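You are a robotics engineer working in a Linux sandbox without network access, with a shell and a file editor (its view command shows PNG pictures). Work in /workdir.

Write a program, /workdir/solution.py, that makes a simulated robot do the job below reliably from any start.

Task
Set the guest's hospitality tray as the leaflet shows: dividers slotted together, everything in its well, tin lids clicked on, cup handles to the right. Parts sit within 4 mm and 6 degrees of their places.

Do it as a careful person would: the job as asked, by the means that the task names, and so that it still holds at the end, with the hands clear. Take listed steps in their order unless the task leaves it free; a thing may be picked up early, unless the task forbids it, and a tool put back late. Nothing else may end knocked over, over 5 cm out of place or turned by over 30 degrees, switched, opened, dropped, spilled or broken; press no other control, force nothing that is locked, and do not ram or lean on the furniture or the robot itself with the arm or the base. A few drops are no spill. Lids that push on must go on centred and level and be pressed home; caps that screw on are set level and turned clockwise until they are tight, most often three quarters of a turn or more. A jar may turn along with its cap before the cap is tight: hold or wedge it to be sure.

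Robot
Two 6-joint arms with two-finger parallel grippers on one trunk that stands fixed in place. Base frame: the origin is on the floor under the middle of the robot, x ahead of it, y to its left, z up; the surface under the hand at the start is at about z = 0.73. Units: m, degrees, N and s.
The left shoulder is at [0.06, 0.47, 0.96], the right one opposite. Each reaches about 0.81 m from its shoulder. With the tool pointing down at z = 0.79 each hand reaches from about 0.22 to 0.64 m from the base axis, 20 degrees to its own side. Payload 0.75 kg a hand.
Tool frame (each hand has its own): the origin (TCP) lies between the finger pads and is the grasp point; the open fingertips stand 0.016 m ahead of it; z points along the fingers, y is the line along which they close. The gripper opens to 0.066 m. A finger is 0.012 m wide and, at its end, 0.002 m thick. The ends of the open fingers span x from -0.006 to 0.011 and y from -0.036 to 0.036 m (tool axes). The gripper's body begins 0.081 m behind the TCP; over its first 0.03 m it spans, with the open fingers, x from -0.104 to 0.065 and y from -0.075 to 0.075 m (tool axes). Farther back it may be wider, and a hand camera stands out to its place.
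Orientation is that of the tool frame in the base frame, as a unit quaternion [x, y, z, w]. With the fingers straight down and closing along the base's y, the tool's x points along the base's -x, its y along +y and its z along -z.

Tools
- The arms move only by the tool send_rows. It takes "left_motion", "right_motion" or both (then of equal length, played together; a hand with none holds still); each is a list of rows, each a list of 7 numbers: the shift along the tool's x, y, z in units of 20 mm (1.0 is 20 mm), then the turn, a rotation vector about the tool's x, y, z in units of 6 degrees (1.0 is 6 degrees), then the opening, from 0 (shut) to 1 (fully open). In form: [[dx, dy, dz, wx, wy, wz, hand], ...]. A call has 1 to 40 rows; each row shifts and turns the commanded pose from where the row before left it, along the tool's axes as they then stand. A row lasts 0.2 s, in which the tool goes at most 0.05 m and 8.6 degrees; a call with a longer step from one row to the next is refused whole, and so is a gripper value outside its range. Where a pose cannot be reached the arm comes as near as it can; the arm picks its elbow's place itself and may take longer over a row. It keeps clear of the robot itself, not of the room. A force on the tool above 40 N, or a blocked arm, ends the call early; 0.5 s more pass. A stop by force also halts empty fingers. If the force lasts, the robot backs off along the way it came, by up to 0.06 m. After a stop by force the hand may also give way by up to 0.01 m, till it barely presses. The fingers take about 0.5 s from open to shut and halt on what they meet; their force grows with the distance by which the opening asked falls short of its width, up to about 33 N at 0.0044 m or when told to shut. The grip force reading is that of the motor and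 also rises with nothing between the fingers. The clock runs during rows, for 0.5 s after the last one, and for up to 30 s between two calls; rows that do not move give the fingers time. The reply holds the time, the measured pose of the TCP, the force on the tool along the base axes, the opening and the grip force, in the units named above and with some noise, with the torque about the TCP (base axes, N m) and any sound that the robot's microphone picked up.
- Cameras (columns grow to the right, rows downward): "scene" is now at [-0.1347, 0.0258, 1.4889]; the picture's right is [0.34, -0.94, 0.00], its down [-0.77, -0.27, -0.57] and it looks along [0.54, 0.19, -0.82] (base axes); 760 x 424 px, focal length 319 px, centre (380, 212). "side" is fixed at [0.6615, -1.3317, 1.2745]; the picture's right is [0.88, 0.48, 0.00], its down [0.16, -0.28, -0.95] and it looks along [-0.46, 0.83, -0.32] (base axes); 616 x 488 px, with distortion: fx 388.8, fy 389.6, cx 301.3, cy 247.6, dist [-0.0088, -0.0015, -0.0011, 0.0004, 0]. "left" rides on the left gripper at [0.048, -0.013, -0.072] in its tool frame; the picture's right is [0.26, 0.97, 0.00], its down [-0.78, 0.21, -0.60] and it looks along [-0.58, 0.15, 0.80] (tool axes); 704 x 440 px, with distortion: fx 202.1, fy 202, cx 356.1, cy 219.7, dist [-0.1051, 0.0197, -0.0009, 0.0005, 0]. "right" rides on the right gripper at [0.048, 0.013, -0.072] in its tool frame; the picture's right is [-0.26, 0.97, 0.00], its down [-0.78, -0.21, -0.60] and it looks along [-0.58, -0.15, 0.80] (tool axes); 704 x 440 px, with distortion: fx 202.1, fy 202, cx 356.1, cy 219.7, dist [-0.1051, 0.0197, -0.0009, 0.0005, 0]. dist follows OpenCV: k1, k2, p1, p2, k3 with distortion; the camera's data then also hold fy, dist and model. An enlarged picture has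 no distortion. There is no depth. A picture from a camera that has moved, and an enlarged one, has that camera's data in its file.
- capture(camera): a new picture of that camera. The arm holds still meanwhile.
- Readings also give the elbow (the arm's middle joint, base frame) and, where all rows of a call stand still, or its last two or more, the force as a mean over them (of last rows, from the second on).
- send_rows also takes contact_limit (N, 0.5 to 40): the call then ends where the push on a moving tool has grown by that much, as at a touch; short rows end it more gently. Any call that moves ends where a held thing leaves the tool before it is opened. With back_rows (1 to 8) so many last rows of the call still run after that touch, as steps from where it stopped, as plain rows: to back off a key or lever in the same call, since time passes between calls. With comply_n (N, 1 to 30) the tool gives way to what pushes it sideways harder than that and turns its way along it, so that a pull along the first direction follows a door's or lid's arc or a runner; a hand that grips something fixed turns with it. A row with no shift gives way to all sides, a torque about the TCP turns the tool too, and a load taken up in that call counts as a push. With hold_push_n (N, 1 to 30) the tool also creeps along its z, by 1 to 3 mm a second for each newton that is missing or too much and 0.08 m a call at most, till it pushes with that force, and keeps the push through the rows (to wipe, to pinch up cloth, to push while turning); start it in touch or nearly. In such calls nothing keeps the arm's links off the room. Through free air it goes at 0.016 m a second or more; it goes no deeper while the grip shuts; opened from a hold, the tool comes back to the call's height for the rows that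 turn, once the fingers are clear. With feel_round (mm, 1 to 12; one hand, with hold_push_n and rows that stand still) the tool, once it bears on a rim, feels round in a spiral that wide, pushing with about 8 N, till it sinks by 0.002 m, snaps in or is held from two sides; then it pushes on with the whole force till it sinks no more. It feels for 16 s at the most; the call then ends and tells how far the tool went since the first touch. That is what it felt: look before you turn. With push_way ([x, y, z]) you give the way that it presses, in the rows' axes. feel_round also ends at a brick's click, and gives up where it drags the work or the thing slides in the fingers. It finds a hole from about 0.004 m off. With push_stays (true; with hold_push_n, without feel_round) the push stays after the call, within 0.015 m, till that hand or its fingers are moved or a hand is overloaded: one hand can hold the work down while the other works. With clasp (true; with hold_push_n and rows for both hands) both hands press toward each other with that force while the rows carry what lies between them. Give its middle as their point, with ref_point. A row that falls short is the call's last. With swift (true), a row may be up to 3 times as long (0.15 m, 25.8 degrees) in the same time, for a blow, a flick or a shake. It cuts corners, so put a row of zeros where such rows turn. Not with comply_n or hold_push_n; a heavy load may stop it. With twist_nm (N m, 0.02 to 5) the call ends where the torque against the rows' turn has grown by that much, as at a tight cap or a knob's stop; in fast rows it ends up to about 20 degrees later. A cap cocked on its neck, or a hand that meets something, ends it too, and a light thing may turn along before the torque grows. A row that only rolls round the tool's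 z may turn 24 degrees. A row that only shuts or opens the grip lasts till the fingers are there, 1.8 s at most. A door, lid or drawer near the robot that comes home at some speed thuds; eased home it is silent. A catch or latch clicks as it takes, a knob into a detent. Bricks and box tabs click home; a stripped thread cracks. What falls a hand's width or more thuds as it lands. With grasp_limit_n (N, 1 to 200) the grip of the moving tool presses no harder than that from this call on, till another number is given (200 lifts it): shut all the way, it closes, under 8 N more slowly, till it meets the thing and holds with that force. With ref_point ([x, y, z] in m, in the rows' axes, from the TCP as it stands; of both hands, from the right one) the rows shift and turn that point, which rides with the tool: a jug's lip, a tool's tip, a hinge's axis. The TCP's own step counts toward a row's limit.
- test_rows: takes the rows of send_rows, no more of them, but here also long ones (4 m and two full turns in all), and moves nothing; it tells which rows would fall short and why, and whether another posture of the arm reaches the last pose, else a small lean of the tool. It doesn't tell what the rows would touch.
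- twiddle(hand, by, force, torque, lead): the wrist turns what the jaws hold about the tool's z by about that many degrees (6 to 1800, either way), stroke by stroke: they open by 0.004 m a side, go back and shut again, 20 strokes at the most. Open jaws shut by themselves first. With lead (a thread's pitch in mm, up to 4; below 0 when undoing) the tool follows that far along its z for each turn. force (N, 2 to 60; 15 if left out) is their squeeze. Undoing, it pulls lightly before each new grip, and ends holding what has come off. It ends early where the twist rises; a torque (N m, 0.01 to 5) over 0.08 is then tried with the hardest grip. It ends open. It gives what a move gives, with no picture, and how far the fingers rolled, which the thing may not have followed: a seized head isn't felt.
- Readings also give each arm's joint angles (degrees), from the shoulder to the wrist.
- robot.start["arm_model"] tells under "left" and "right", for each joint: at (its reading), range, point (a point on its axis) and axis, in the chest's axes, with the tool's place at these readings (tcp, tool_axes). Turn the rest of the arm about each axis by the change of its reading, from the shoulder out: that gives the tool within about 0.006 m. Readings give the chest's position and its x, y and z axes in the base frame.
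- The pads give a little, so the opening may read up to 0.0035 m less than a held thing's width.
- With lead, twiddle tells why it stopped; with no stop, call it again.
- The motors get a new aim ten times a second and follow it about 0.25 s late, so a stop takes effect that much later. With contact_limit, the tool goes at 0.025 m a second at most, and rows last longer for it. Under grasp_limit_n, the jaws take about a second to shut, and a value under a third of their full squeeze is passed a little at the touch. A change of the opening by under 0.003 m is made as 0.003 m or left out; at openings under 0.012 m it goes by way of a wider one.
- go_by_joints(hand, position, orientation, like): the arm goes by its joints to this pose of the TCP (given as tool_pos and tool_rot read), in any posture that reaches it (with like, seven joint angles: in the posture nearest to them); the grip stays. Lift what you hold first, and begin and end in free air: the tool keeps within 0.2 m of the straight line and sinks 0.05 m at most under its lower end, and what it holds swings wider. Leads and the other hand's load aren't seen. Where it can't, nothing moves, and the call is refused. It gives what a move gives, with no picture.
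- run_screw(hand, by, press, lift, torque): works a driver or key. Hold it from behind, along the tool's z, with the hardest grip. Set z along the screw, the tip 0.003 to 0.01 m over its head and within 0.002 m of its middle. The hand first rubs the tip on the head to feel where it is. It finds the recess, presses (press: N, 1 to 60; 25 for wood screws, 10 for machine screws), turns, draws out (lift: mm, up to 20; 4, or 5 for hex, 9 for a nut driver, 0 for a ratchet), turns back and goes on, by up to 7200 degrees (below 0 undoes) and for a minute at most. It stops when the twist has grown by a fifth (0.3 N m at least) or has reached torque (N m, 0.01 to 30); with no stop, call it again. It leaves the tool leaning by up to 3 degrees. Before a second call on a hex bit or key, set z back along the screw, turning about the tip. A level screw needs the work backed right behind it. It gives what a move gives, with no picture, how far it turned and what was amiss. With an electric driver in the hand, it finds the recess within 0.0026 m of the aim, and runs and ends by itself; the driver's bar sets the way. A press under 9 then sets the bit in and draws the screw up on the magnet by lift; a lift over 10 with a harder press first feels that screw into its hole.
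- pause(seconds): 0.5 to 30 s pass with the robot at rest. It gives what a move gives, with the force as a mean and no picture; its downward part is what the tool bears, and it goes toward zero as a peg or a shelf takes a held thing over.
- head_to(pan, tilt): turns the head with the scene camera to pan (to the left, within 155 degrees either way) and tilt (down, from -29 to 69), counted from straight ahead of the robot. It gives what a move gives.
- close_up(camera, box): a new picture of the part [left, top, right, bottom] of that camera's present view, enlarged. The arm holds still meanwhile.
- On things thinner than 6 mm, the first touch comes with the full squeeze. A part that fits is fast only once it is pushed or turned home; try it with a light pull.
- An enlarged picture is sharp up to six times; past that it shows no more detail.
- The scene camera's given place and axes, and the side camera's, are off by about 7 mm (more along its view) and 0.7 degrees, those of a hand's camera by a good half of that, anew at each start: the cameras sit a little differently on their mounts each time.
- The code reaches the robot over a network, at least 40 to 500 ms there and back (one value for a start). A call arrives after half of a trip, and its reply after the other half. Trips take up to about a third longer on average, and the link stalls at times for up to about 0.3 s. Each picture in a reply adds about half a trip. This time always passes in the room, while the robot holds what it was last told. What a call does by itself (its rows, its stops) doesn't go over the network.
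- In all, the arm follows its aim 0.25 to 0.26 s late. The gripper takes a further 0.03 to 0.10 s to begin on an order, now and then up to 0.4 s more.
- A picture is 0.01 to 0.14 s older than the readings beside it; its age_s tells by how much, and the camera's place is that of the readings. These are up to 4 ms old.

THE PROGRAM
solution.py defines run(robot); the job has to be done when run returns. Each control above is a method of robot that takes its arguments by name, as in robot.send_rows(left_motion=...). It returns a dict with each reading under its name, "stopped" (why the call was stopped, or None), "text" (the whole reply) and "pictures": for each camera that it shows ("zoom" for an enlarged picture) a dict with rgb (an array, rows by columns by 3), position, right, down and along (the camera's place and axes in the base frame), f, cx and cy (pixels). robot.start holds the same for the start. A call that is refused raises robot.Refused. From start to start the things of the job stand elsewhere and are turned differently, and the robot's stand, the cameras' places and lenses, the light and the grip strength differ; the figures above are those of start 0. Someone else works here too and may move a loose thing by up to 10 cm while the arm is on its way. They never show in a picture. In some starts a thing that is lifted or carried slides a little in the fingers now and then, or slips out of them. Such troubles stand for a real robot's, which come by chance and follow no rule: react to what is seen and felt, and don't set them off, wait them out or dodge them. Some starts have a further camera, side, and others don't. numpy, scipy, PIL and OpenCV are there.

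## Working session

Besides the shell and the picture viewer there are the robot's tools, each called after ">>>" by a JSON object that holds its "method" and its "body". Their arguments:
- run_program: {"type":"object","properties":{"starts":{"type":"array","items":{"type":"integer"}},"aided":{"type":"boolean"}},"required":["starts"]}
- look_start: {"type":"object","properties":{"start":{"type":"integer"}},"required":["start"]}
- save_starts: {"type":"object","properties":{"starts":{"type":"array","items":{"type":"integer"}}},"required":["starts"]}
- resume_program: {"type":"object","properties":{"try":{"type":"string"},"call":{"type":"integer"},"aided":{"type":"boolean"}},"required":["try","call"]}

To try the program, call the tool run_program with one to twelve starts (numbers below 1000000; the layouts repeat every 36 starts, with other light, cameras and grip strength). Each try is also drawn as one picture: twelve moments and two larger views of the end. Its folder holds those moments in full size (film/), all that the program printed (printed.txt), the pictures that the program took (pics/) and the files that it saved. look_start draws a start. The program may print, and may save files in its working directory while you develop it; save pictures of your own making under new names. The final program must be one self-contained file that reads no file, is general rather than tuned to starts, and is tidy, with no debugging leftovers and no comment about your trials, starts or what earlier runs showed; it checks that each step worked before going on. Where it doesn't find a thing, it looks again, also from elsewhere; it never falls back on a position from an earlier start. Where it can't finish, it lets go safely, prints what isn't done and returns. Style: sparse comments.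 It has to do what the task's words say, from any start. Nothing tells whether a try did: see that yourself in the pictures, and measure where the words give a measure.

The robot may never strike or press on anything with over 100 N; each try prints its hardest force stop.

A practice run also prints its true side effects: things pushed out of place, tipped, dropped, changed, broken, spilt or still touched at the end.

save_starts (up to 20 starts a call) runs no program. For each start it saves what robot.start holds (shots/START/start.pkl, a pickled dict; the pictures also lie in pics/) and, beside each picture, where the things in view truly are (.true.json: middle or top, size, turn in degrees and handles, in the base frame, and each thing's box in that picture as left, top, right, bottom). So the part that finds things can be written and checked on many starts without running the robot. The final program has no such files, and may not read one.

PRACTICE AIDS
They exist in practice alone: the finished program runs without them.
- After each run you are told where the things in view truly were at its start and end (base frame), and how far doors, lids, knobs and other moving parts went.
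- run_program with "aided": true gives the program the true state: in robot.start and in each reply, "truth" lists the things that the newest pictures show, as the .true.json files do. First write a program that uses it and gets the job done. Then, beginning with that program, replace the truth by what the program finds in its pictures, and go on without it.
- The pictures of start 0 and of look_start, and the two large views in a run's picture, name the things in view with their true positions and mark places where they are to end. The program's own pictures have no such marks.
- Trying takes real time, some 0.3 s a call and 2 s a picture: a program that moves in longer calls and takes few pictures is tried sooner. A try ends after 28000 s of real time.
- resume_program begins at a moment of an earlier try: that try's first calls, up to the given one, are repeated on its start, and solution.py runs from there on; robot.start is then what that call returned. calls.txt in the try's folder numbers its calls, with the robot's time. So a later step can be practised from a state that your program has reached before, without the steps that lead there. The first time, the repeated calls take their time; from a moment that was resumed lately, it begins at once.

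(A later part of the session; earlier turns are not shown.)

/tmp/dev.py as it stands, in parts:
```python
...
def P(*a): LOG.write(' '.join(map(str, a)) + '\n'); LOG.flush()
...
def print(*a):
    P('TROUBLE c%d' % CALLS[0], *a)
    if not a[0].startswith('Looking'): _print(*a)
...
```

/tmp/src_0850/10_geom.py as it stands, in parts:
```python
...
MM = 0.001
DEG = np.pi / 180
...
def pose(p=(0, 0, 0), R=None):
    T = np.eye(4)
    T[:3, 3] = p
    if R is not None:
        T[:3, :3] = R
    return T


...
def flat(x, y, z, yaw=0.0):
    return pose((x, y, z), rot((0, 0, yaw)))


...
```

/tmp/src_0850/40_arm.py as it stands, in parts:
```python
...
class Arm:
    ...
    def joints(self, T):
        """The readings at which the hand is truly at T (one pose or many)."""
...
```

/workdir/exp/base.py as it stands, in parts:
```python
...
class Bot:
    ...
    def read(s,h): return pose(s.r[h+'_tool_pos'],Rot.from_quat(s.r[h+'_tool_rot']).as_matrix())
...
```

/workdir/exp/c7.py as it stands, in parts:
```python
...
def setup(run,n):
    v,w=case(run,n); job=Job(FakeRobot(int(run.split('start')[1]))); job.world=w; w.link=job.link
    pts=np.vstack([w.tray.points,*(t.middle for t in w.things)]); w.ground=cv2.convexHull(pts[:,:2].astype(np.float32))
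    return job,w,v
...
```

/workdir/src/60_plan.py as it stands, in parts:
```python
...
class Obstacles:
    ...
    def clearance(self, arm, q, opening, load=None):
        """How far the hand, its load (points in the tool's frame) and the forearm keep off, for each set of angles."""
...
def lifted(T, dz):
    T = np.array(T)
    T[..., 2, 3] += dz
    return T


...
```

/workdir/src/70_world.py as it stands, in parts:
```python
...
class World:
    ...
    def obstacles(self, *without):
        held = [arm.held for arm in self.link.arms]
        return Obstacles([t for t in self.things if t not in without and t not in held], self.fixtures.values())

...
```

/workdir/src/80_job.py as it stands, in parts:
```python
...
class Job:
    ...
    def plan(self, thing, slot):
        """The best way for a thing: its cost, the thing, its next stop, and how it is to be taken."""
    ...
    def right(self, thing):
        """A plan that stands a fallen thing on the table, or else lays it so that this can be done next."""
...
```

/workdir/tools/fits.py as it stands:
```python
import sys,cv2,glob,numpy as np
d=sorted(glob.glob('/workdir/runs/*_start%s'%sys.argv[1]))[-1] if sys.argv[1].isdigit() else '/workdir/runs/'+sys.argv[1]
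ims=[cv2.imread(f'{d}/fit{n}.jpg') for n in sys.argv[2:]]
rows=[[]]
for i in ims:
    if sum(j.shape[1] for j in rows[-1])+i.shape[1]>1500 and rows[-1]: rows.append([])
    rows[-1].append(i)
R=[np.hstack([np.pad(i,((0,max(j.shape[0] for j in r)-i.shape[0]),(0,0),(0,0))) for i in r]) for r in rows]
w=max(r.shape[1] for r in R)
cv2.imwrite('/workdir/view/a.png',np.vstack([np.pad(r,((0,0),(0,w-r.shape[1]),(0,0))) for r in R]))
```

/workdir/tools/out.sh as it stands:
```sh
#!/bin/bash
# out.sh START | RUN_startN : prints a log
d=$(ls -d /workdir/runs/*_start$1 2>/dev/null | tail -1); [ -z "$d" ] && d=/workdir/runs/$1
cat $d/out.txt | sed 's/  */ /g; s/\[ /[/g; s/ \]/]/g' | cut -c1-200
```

```bash
cd /workdir; cat exp/c7.py; cat exp/look.py; tools/out.sh 044_start21 | grep -n -i -E "reach|support|Looking" | head -30; ls runs/044_start21 | head -30
```

```text
exec(open('exp/look.py').read())
def setup(run,n):
    v,w=case(run,n); job=Job(FakeRobot(int(run.split('start')[1]))); job.world=w; w.link=job.link
    pts=np.vstack([w.tray.points,*(t.middle for t in w.things)]); w.ground=cv2.convexHull(pts[:,:2].astype(np.float32))
    return job,w,v
if __name__=='__main__':
  for run,n in (('044_start21',255),('044_start21',276)):
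    job,w,v=setup(run,n)
    t=[t for t in w.things if t.kind.name=='cup' and t.fallen][0]
    print(run,'axis',t.T[:3,2].round(2),'handle',t.T[:3,0].round(2))
    for arm in job.link.arms:
      for grip in t.kind.lying:
        g=job.grasps[grip]; P=t.T@g.take; q=arm.joints(P)
        room=np.minimum(arm.room(q),arm.room(arm.joints(lifted(P,0.03)))+DEG); down=P[:,2,2]<-np.cos(64*DEG)
        clear=w.obstacles(t).clearance(arm,q,grip.before)
        ok=(room>0)&down
        print(arm.name,grip.height,len(P),'down',down.sum(),'reach',ok.sum(),'clear',np.sort(clear[ok])[::-1][:5]*1000, 'puts',np.isfinite(job.pick_costs(arm,t,grip,t.T)).sum())
    slot=[s for s in w.slots if s.kind is t.kind][0]; slot.base.thing=[x for x in w.things if x.kind.name=='saucer' and x.seat is not None][0]
    t0=time.time(); print('plan %.1f right %.1f'%(job.plan(t,slot)[0],job.right(t)[0]),'%.0f s'%(time.time()-t0))
exec(open('exp/fallen.py').read().split("if __name__")[0])
def crop(run,n,xy,half=130,k=1.5,label='',things=True):
    v,w=case(run,n)
    c=v.project(np.array([*xy,TABLE+0.02])).astype(int).clip(half,(v.w-half,v.h-half))
    part=v.part(apply(inv(v.T),[v.on_plane(c+d,TABLE) for d in (-half,half)]),0)
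    items=[(t.shape,t.T,v.T,None) for t in w.things if things and t.seat is None and t.kind.ring and norm(t.middle[:2]-xy)<0.15]
    im=overlay(part,items,k=k); cv2.putText(im,f'{run} {n} {label}',(4,14),0,0.45,(255,255,0)); return im
70: HANDLE c141 support 0.47 turned 0
108: HANDLE c206 support 0.48 turned 0
114: HANDLE c214 support 0.47 turned 0
130:TROUBLE c241 Looking again: test drop.
143: HANDLE c262 support 0.36 turned 14
144:TROUBLE c262 Looking again: the cup is out of reach.
157: HANDLE c282 support 0.36 turned 14
158:TROUBLE c282 Looking again: the cup is out of reach.
171: HANDLE c302 support 0.36 turned 14
172:TROUBLE c302 Looking again: the cup is out of reach.
185: HANDLE c320 support 0.36 turned 14
186:TROUBLE c320 Looking again: the cup is out of reach.
199: HANDLE c339 support 0.36 turned 14
200:TROUBLE c339 Looking again: the cup is out of reach.
213: HANDLE c358 support 0.36 turned 14
214:TROUBLE c358 Looking again: the cup is out of reach.
237:TROUBLE c399 Looking again: test drop.
293:TROUBLE c500 Looking again: test drop.
calls.txt
film
film.png
fit133.jpg
fit134.jpg
fit201.jpg
fit202.jpg
fit22.jpg
fit23.jpg
fit24.jpg
fit25.jpg
fit26.jpg
fit269.jpg
fit27.jpg
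fit270.jpg
fit28.jpg
fit29.jpg
fit30.jpg
fit31.jpg
fit32.jpg
fit33.jpg
fit337.jpg
fit338.jpg
fit34.jpg
fit35.jpg
fit36.jpg
fit37.jpg
fit38.jpg
fit39.jpg
fit40.jpg
```

```bash
cd /workdir; tools/out.sh 044_start21 | sed -n 128,146p | cut -c1-260;  tools/out.sh 044_start21 | sed -n 210,238p | cut -c1-220; sed -n 1,203p src/60_plan.py
```

```text
 grip c241 w 0.0 f 26.1
DROP c241 cup row 14 of 20 [347.15 100.07 787.97] w 0.0
TROUBLE c241 Looking again: test drop.
 grip c242 w 5.9 f 0.1
 straight c246 err [-0.28 -0.37 1.03 -0.05 -0.04 0.02] F [0.3 0.9 -5.6] w 5.9
 travel c248 left [260.1 700. 1030.] err [0.32 0. 2.1 0.27 -0.24 -0.12]
 check c255 cup f1280 m0.16 n277 [-0.29 0.42 -0.04 -0.01 -0.01 2.47]
 FALLEN c255 cup 0.81 [321.49 76.29 776.29] tilt 63
 check c255 saucer f1280 m0.86 n237 [-0.71 -1.05 0.21 0.01 -0.07 -0.04]
 check c255 cup f1280 m0.90 n280 [-0.06 -0.41 0.07 0.02 -0.09 0.03]
SURVEY c255 missing [] open [0, 1, 2]
 travel c258 left [269.29 127.62 845.07] err [-0.24 1.94 -1.02 0.26 0.14 0.09]
 travel c261 left [269.29 127.62 824.9] err [-1.02 -0.6 0.55 0.07 0.14 0.01]
 fit133 c262 cup m0.93 n211 d [1.96 -0.41 -3.46 -1.31 0.06 -1.23] sd [0.18 0.19 0.2]
 fit134 c262 cup m0.93 n211 d [-0. -0. -0. -0. 0. 0.] sd [0.17 0.19 0.2]
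 HANDLE c262 support 0.36 turned 14
TROUBLE c262 Looking again: the cup is out of reach.
 grip c263 w 66.1 f 0.0
 straight c267 err [-0.1 -0.55 1.58 -0.32 0.06 -0.16] F [-0.5 0.8 -5.5] w 66.1
 travel c357 left [269.36 127.62 824.8] err [0.02 -0.62 0.96 0.02 0.01 0.06]
 fit473 c358 cup m0.92 n207 d [1.88 -0.77 -3.07 -1.51 0.17 -1.38] sd [0.18 0.19 0.2]
 fit474 c358 cup m0.92 n207 d [0. -0.01 -0.01 -0. 0. -0.] sd [0.18 0.19 0.2]
 HANDLE c358 support 0.36 turned 14
TROUBLE c358 Looking again: the cup is out of reach.
 grip c359 w 66.1 f 0.1
 straight c363 err [-0.16 -0.7 0.76 -0.08 0.19 0.08] F [0. 0.6 -7.1] w 66.1
 travel c365 left [260.1 700. 1030.] err [-0.18 0.07 1.48 0.18 -0.34 -0.13]
 check c372 cup f1280 m0.16 n277 [-0.45 0.39 -0.07 -0.01 -0.02 3.12]
 FALLEN c372 cup 0.82 [321.55 76.3 776.19] tilt 63
 check c372 saucer f1280 m0.87 n237 [-0.71 -1.05 0.21 0.01 -0.07 -0.04]
 check c372 cup f1280 m0.90 n280 [-0.05 -0.4 0.06 0.02 -0.09 0.01]
SURVEY c372 missing [] open [0, 1, 2]
TROUBLE c372 GAVE UP cup
PICK c372 bottle left [536.72 237.28 730.14] w44 grasp [1.55 -0.56 157.22] lean 6 q [-26. 48. 58. 3. 70. -4.]
 travel c374 left [537.74 236.4 921.94] err [1.43 -0.97 1.77 -0.47 -0.34 -0.02]
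 fit541 c375 bottle m0.85 n270 d [-4.08 -2.19 1.29 -0.15 0.15 -0.09] sd [0.1 0.14 0.36]
 straight c379 err [-0.01 -0.01 0.09 -0.18 0.06 0.11] F [2.4 -0.2 3.4] w 45.2
 fit542 c380 bottle m0.86 n343 d [0.16 -0.14 0.84 -0.04 0.01 0.05] sd [0.07 0.11 0.21]
 lower c390 err [-0.09 -0.39 -0.31 -0.03 0.39 -0.08]
 grip c392 w 29.9 f 32.4
 straight c395 err [-1.01 -0.43 -1.39 -0.05 0.17 -0.07] F [-0.9 0. -8.4] w 29.9
 fit543 c396 bottle m0.89 n257 d [1.11 0.93 0.5 0.28 -0.46 -0.01] sd [0.1 0.14 0.21]
 HELD [-0.77 1.25 -0.44 -0.42 -0.34 0.05] w 29.9
PUT c396 bottle [-76. 59.25 7.55] tilt 0
 grip c399 w 0.0 f 25.7
DROP c399 bottle row 14 of 16 [436.49 38.93 770.24] w 0.0
TROUBLE c399 Looking again: test drop.
 grip c400 w 5.9 f 0.2


PAD = np.array([2.5, 0, 8]) * MM
NEAR_RIM = np.array([-53.3, 0, 18]) * MM
TILTS = np.array([(14, 9), (20, 9), (26, 9), (32, 9), (39, 9), (46, 9), (32, 15), (39, 15), (46, 15), (46, 21)]) * DEG


def gripper_points(opening):
    """Spheres (x, y, z, radius) that outline the hand in the tool's frame."""
    half, balls = opening / 2 / MM, []
    levels, backs, fronts, thicks = (-73, -53, -27, -8, 16.7), (-22, -28, -18, -11, -2), (19, 27, 17, 13, 8), (29, 29, 21, 12, 2.4)
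    for z in (16.7, 11, 4, -4, -13, -22, -32, -43, -53, -66):
        back, front, thick = (np.interp(z, levels, v) for v in (backs, fronts, thicks))
        xs, ys = (np.linspace(a, b, int((b - a) / (6 if z > -25 else 14)) + 2) for a, b in ((back, front), (half, half + thick)))
        balls += [(x, s * y, z, 0) for x in xs for y in ys for s in (-1, 1) if x in xs[[0, -1]] or y in ys[[0, -1]]]
    balls += [(x, y, z, 6) for x in (-17, -1, 15) for y in np.linspace(-71, 71, 11) for z in (-77, -95) if x != -1 or abs(y) > 70]
    casing = (14, -98), (14, -122), (-26, -98), (-26, -122), (-52, -124), (-76, -122), (-84, -114), (-100, -109), (-102, -119), (52, -81)
    balls += [(x, y, z, 16) for x, z in casing for y in (-12, 12)] + [(0, 0, z, 37) for z in (-150, -175, -200)]
    return np.array(balls) * MM


class Obstacles:
    """What the arm must keep off: upright cylinders and boxes."""

    def __init__(self, things, fixtures):
        self.cylinders = []
        self.boxes = [(np.eye(4), np.array([-1, -2, 0]), np.array([2, 2, TABLE - 0.005])),
                      (np.eye(4), np.array([-1, -0.62, 0]), np.array([0.185, 0.62, 0.835]))] + list(fixtures)
        for thing in things:
            if thing.kind.name == "tray":
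                (ox, oy), (ix, iy) = OUTER, INNER
                parts = [((-ox, -oy, 0), (ox, oy, FOAM - 5)), BLOCK]
                for s in (-1, 1):
                    parts += [((s * ix, -oy, 0), (s * ox, oy, POSTS)), ((-ox, s * iy, 0), (ox, s * oy, RIM))]
                self.boxes += [(thing.T, *np.sort(np.array(part) * MM, axis=0)) for part in parts]
            elif isinstance(thing.shape, Divider) or tilt_of(thing.T) > 8 * DEG:
                self.boxes.append((thing.T, thing.shape.skin.min(0), thing.shape.skin.max(0)))
            else:
                self.cylinders += [(*apply(thing.T, (x, 0, top)), r) for x, r, top in thing.shape.tiers if r > 0]

    def distance(self, P):
        P = P.astype(np.float32)
        low, high = P.reshape(-1, 3).min(0) - 0.08, P.reshape(-1, 3).max(0) + 0.08
        best = np.full(P.shape[:-1], 0.08, np.float32)
        for x, y, top, r in self.cylinders:
            if low[0] - r < x < high[0] + r and low[1] - r < y < high[1] + r and top > low[2]:
                side, above = np.hypot(P[..., 0] - x, P[..., 1] - y) - r, P[..., 2] - top
                best = np.minimum(best, np.hypot(np.maximum(side, 0), np.maximum(above, 0)) + np.minimum(np.maximum(side, above), 0))
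        for T, lo, hi in self.boxes:
            box = apply(T, corners(lo, hi))
            if (box.min(0) < high).all() and (box.max(0) > low).all():
                d = np.abs((P - apply(T, (lo + hi) / 2).astype(np.float32)) @ T[:3, :3].astype(np.float32)) - ((hi - lo) / 2).astype(np.float32)
                best = np.minimum(best, np.linalg.norm(np.maximum(d, 0), axis=-1) + np.minimum(d.max(-1), 0))
        return best

    def clearance(self, arm, q, opening, load=None):
        """How far the hand, its load (points in the tool's frame) and the forearm keep off, for each set of angles."""
        balls = gripper_points(opening)
        if load is not None:
            balls = np.vstack([balls, np.c_[load, np.zeros(len(load))]])
        T = arm.truly(q)
        elbow, wrist, _ = arm.chain.links(q)
        wrist_now = T[:, :3, 3] - arm.chain.hand * T[:, :3, 2]
        fore = wrist_now[:, None] + (elbow - wrist)[:, None] * np.linspace(0.1, 0.9, 8)[:, None]
        P = np.concatenate([balls[:, :3] @ np.swapaxes(T[:, :3, :3], 1, 2) + T[:, None, :3, 3], fore], 1)
        return (self.distance(P) - np.r_[balls[:, 3], np.full(8, 0.035)]).min(1)


def arm_hulls(arm):
    """Sets of points whose hulls together hold the arm."""
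    elbow, _, _ = arm.chain.links(arm.q)
    T, ball = arm.pose, unit(np.vstack([corners((-1, -1, -1), (1, 1, 1)), np.eye(3), -np.eye(3)]))
    joints = [arm.chain.base + 0.075 * ball, elbow + 0.07 * ball, apply(T, (0, 0, -arm.chain.hand)) + 0.06 * ball]
    hand = gripper_points(arm.width)
    hand = apply(T, (hand[:, None, :3] + (hand[:, None, 3:] + 0.012) * ball).reshape(-1, 3))
    return [np.vstack(pair) for pair in zip(joints, joints[1:] + [hand])]


def lifted(T, dz):
    T = np.array(T)
    T[..., 2, 3] += dz
    return T


class Grasps:
    """The ways to get a grip on a kind of thing: the tool's pose in the thing's frame as it is taken and once it is held."""

    def __init__(self, kind, grip):
        ways = self.rim if kind.shape is SAUCER else self.sides if kind.ring else self.faces if grip.width < 0.01 else self.edges
        self.take, self.keep, self.cost = (np.array(column) for column in zip(*ways(kind, grip)))

    @staticmethod
    def at(point, R):
        return pose(np.array(point) - R @ PAD, R)

    def faces(self, kind, grip):
        reach, edge = kind.shape.radius - 0.011, UP * kind.shape.height
        for x in np.linspace(-reach, reach, 17):
            for yaw, lean in np.array([(a, b) for a in (0, 180) for b in range(-10, 46, 8)]) * DEG:
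                keep = self.at((x, 0, grip.height), hand_down(yaw, lean))
                cost = (x / 0.1) ** 2 + (lean / 0.55) ** 2
                if grip.scoops:
                    for side, tilt in ((a, b * DEG) for a in (1, -1) for b in (15, 27, 38, 44, 50)):
                        yield pose(edge, rot((-side * tilt, 0, 0))) @ pose((0, side * 0.008, -edge[2])) @ keep, keep, cost + 3 * tilt ** 2
                else:
                    for tilt in np.array([0, 3, -3, 6, -6, 10, -10]) * DEG:
                        yield self.at((x, 0, grip.height), rot((tilt, 0, 0)) @ keep[:3, :3]), keep, cost + abs(tilt) / DEG * 1.5

    def edges(self, kind, grip):
        for x in [x * MM for x in range(-75, 76, 15) if abs(x - kind.shape.slot) > 11]:
            for side, yaw, lean in ((a, b * DEG, c * DEG) for a in (1, -1) for b in (0, 180) for c in (0, 12, 24)):
                R = rot((-side * np.pi / 2, 0, 0)) @ hand_down(yaw, lean)
                keep = self.at((x, side * (0.005 * np.sin(lean) - 0.002), grip.height) - R[:, 2] * 0.0087, R)
                yield keep, keep, (x / 0.06) ** 2 + (lean / 0.3) ** 2

    def rim(self, kind, grip):
        for side, pitch in ((a, b * DEG) for a in (1, -1) for b in (36, 40, 44, 48, 52)):
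            level = np.array([[0, 0, 1], [side, 0, 0], [0, side, 0]])
            take, keep = (pose(NEAR_RIM, rot((0, a, 0)) @ level) @ pose((-0.003, side * y, -0.0062)) for a, y in ((pitch, 0.006), (19 * DEG, 0.001)))
            yield take, keep, ((pitch - 38 * DEG) / (8 * DEG)) ** 2

    def sides(self, kind, grip):
        limit = 90 if grip not in kind.standing else 50
        yaws = [0] if kind.round else {(a + b) % 360 for a in range(-limit, limit + 1, 10) for b in (0, 180)}
        leans = (*range(54 * (kind.shape.height - grip.height > 0.05), 61, 6), 70, 80, 90, 105, 120)
        fingers = gripper_points(SPAN - 0.003)[:, :3]
        for yaw, lean in np.array([(a, b) for a in yaws for b in leans]) * DEG:
            keep = self.at((0, 0, grip.height), hand_down(yaw, lean))
            if kind.round or limit == 50 or np.linalg.norm(apply(keep, fingers)[:, None] - Cup.CORE, axis=-1).min() > 0.0062:
                yield keep, keep, (min(lean, 1) / 0.45) ** 2 + np.sin(yaw) ** 2


def turns(free):
    """The turns about its own axis that are open to a thing."""
    return np.array([flat(0, 0, 0, a * DEG) for a in (range(0, 360, 10) if free else [0])])


def laying(hold, tilts, well):
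    """The hand's poses, in a slot's frame, as it lands a tilted saucer on its far side (that of x), lowers the near rim on
    the open lower finger while it pushes the foot to the far wall of the well, and draws back."""
    def saucer(tilt, far):
        R = rot((0, tilt, 0))
        P = np.insert(SAUCER.profile, 1, 0, 1) @ R.T * MM
        return pose((far - P[-1, 0], 0, max(-P[0, 2], well - P[1:, 2].min())), R)

    land = saucer(tilts[0], 0.054) @ inv(hold)
    R, contact = land[:3, :3], apply(hold, NEAR_RIM)
    contact[1] = -np.sign(R[2, 1]) * 0.007
    steps = np.linspace((tilts[0], 0.053), (tilts[1], 0.0575), int((tilts[0] - tilts[1]) / (6 * DEG)) + 2)[1:]
    path = [pose(apply(saucer(*step), NEAR_RIM) - R @ contact, R) for step in steps]
    return np.array([land, *path, *(pose((-back, 0, 0)) @ path[-1] for back in (0.005, 0.01, 0.016))])


def rate(arm, T, obstacles, opening, rise, least=1.5 * MM):
    """The cost of working at these poses: infinite out of reach or too near something, and rising towards that.

    A hand that already holds its thing makes do with less room than a plan may count on."""
    shape, T = T.shape[:-2], T.reshape(-1, 4, 4)
    q, ease = arm.joints(T), arm.held is not None
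    least -= ease * 2 * MM
    room = np.minimum(arm.room(q), arm.room(arm.joints(lifted(T, rise))) + 1 * DEG) + ease * 1.2 * DEG
    cost = np.full(len(T), np.inf)
    ok = np.flatnonzero((room > 0) & (T[:, 2, 2] < -np.cos(64 * DEG)))
    if len(ok):
        clear = np.concatenate([obstacles.clearance(arm, q[part], opening) for part in np.array_split(ok, len(ok) // 150 + 1)])
        cost[ok] = np.where(clear > least, 6 * np.exp(-(clear - least) / 0.003) + 3 * np.exp(-room[ok] / (2.5 * DEG)), np.inf)
        cost[ok] += 0.15 * (q[ok, 5] - arm.chain.roll) ** 2 + 0.8 * q[ok, 3] ** 2
    return cost.reshape(shape)


def stride(arm, path, step):
    """A path of joint angles cut into rows of at most this length."""
    T = arm.chain.links(path)[2]
    turn = np.arccos(np.clip((np.einsum("nij,nij->n", T[1:, :3, :3], T[:-1, :3, :3]) - 1) / 2, -1, 1))
    shift, bend = np.linalg.norm(np.diff(T[:, :3, 3], axis=0), axis=1), np.abs(np.diff(np.log(np.maximum(path[:, 2], 0.1))))
    length = np.r_[0, np.cumsum(np.maximum.reduce([shift / step, turn / (7 * DEG), bend / 0.1]) + 1e-9)]
    at = np.linspace(0, length[-1], int(length[-1]) + 2)[1:]
    return np.stack([np.interp(at, length, column) for column in path.T], -1)


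def route(arm, T, obstacles, load, floor=0.0, margin=16 * MM):
    """The lowest free way to a pose: up, across (at the height `floor` or above) and down, as rows of joint angles."""
    start, best = arm.pose, (-np.inf, None)
    opening = max(arm.width, arm.opening * SPAN)
    for rise, pull in sorted(((a, b) for a in (0, 25, 50, 80, 120, 170, 230) for b in (0, 15, 35, 60)), key=lambda c: c[0] + 3 * c[1]):
        level = max(min(start[2, 3], T[2, 3]), floor) + rise * MM
        up, down = (arm.within_reach(lifted([A] * 12, np.linspace(0, max(level - A[2, 3], 0), 12))) for A in (start, T))
        up[0], down[0] = arm.q, arm.joints(T)
        s = np.linspace(0, 1, 30)[:, None]
        across = up[-1] + (down[-1] - up[-1]) * s + np.sin(np.pi * s) * np.array([0, -0.55, 1, 0, -0.45, 0]) * pull * DEG
        path = np.vstack([up, across, down[::-1]])
        clear = obstacles.clearance(arm, path, opening, load)
        P = arm.truly(path)[:, :3, 3]
        ends = [min(clear[i], margin) - 1.5 * MM + 0.15 * np.linalg.norm((P - P[i])[:, :2], axis=1) for i in (0, -1)]
        slack = (clear - np.minimum(margin, np.minimum(*ends))).min() + min(0, arm.room(across[1:-1]).min() + 2 * DEG)
        if slack > best[0]:
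            best = slack, (up, across, down[::-1])
        if slack >= 0:
            break
    if best[0] < -0.6 * margin:
        raise Stuck(f"the {arm.name} arm has no free way")
    legs = [stride(arm, leg, step) for leg, step in zip(best[1], (0.02, 0.035, 0.02)) if np.abs(leg[-1] - leg[0]).max() > 0.01 * DEG]
    return np.vstack([np.vstack([leg, leg[-1]]) for leg in legs])[:-1] if legs else best[1][2][-1:]
```

```bash
cd /workdir; cat > exp/c10.py <<'E'
exec(open('exp/c7.py').read().split("if __name__")[0])
job,w,v=setup('044_start21',255)
t=[t for t in w.things if t.kind.name=='cup' and t.fallen][0]
slot=[s for s in w.slots if s.kind is t.kind][0]; slot.base.thing=[x for x in w.things if x.kind.name=='saucer' and x.seat is not None][0]
T0=t.T.copy()
for dz in (0,-3.4):
  for turn in (-14,0,14):
    t.T=pose(np.array([2,-0.4,dz])*MM*(dz!=0))@T0@flat(0,0,0,turn*DEG)
    out=[]
    for arm in job.link.arms:
      for grip in t.kind.lying:
        g=job.grasps[grip]; P=t.T@g.take; q=arm.joints(P)
        room=np.minimum(arm.room(q),arm.room(arm.joints(lifted(P,0.03)))+DEG); down=P[:,2,2]<-np.cos(64*DEG)
        clear=w.obstacles(t).clearance(arm,q,grip.before)
        ok=(room>0)&down
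        out.append((arm.name,int(ok.sum()),(np.sort(clear[ok])[::-1][:4]*1000).round(1).tolist()))
    print(dz,turn,out,'plan %.1f right %.1f'%(job.plan(t,slot)[0],job.right(t)[0]))
E
python exp/c10.py; python tools/fits.py 044_start21 133 134
```

```text
0 -14 [('left', 119, [15.5, 15.2, 15.2, 15.1]), ('right', 63, [15.5, 15.2, 14.9, 14.7])] plan 2.1 right 1.7
0 0 [('left', 97, [13.4, 13.0, 13.0, 13.0]), ('right', 58, [13.4, 13.0, 12.7, 12.7])] plan 2.5 right 2.0
0 14 [('left', 76, [6.4, 6.1, 6.0, 6.0]), ('right', 54, [6.4, 6.0, 5.8, 5.7])] plan 3.4 right 2.8
-3.4 -14 [('left', 118, [12.1, 11.8, 11.8, 11.7]), ('right', 63, [12.1, 11.8, 11.5, 11.3])] plan 2.7 right 2.2
-3.4 0 [('left', 97, [10.0, 9.6, 9.6, 9.6]), ('right', 58, [10.0, 9.6, 9.3, 9.3])] plan 3.1 right 2.4
-3.4 14 [('left', 76, [3.0, 2.7, 2.6, 2.6]), ('right', 53, [3.0, 2.6, 2.4, 2.3])] plan 6.1 right 5.5
```

View /workdir/view/a.png

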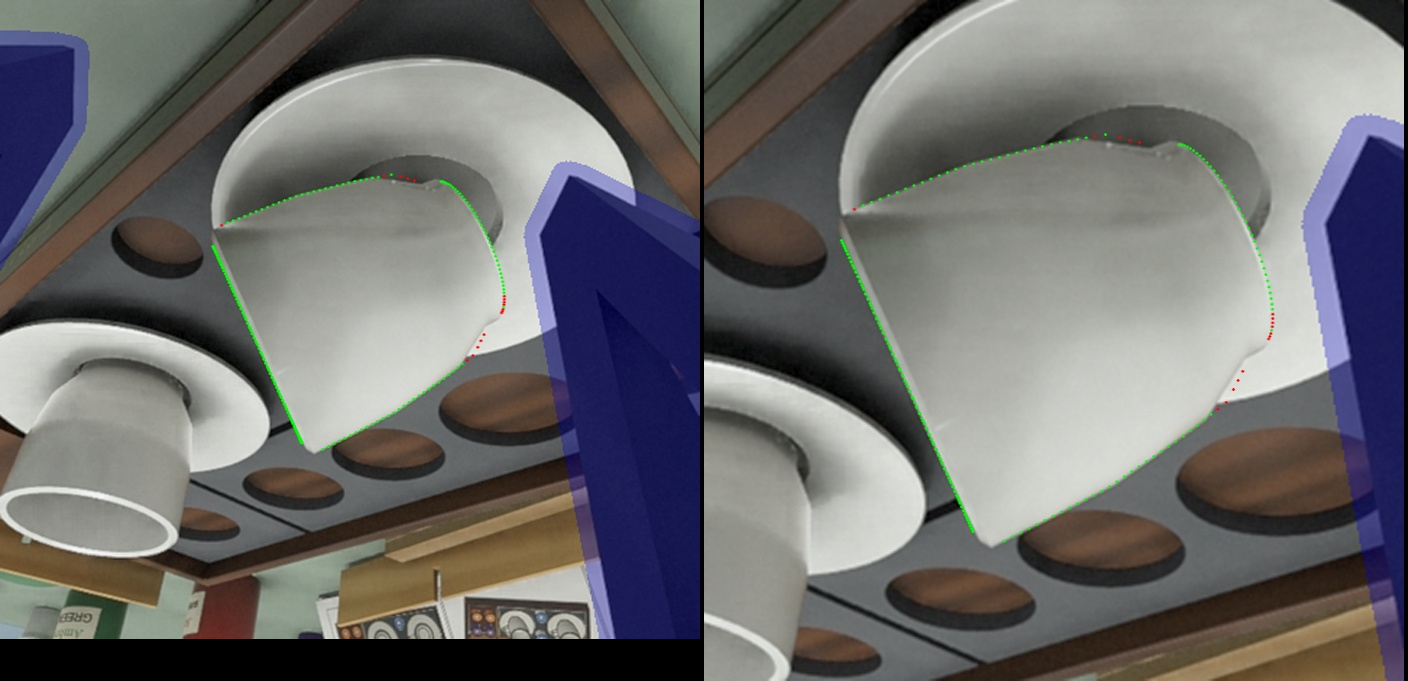

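```bash
cd /workdir; grep -n "def face_handle" -A32 src/50_find.py; grep -n "face_handle" src/*.py; grep -n "def tiers" -B2 -A10 src/30_shapes.py; grep -n "tiers" src/*.py
```

```text
120:def face_handle(cup, view, C, mask, hiding=False):
121-    """Turns a cup to where the picture shows its handle, or else hides it, and tells how well it shows."""
122-    def support(yaw):
123-        T = inv(C) @ cup.T @ flat(0, 0, 0, yaw)
124-        P, t = cup.shape.handle(inv(T)[:3, 3] / MM, 1.5)
125-        uv, ahead = (view.pixels(apply(T, Q * MM)) for Q in (P, P + 0.1 * t))
126-        ok = view.clear(uv, mask)
127-        offset, weight = view.edges(uv[ok], unit(ahead - uv)[ok, ::-1] * (-1, 1), 2) if ok.any() else np.zeros((2, 0))
128-        return ((weight * np.exp(-offset ** 2 / 2)).sum() + 4 * hiding) / (ok.sum() + 25)
129-
130-    best, yaw = max((support(yaw) + 0.015 * hiding * np.cos(yaw), yaw) for yaw in np.arange(360) * DEG)
131-    cup.T = cup.T @ flat(0, 0, 0, yaw)
132-    return best
133-
134-
135-def seam(view, C, mask, lid):
136-    """How dark a band runs under a lid's rim: the gap that it leaves till it has clicked. It is 1 if the place does not show."""
137-    eye = apply(inv(lid.T), C[:3, 3])
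138-    a, z = np.meshgrid(np.arctan2(eye[1], eye[0]) + np.linspace(-50, 50, 80) * DEG, np.arange(-4.5, 3.1, 0.2))
139-    uv = view.pixels(apply(inv(C) @ lid.T, np.stack([24.05 * np.cos(a), 24.05 * np.sin(a), z], -1) * MM))
140-    shown = view.clear(uv, mask).all(0)
141-    if shown.sum() < 20:
142-        return 1.0
143-    light = cv2.remap(view.rgb.sum(-1, np.float32), uv[:, shown].astype(np.float32), None, cv2.INTER_LINEAR)
144-    light = np.lib.stride_tricks.sliding_window_view(np.median(light / np.median(light, 0), 1), 5).max(1)
145-    return float((np.minimum(np.maximum.accumulate(light), np.maximum.accumulate(light[::-1])[::-1]) - light).max())
146-
147-
148-def find_tray(view, things):
149-    """The tray's best fit anywhere in a picture. What it holds tells the rim's inner edge from its outer one."""
150-    top = Overhead(view, TABLE + RIM * MM, 3 * MM)
151-    grain = [cv2.GaussianBlur(layer, (0, 0), 1.0) for layer in top.grain()]
152-    rim = [(x * (OUTER[0] - 3), y * (OUTER[1] - 3), 0) for x, y in ((-1, -1), (1, -1), (1, 1), (-1, 1))]
src/50_find.py:120:def face_handle(cup, view, C, mask, hiding=False):
src/50_find.py:246:                    face_handle(trial, *trial.sight)
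src/50_find.py:329:        face_handle(trial, *sight, True)
src/70_world.py:146:            face_handle(thing, *sight, True)
src/80_job.py:263:            support = face_handle(trial, *masked(view, view.T, cup.shape, cup.T, in_front(self.world.things, cup, view.T[:3, 3]), 0.025))
src/80_job.py:285:                    face_handle(thing, *masked(view, arm.pose @ arm.mount, CUP, thing.T, in_front(others, thing, view.T[:3, 3]), 0.025), True)
src/30_shapes.py:120:        self.tiers = [(0, self.radius, wide * MM), (0, self.width(self.levels[self.levels > wide]).max(initial=0) * MM, self.height)]
src/30_shapes.py:182:        self.tiers += [(x * MM, 6 * MM, 52 * MM) for x in (33, 39, 45)]
src/60_plan.py:39:                self.cylinders += [(*apply(thing.T, (x, 0, top)), r) for x, r, top in thing.shape.tiers if r > 0]
```

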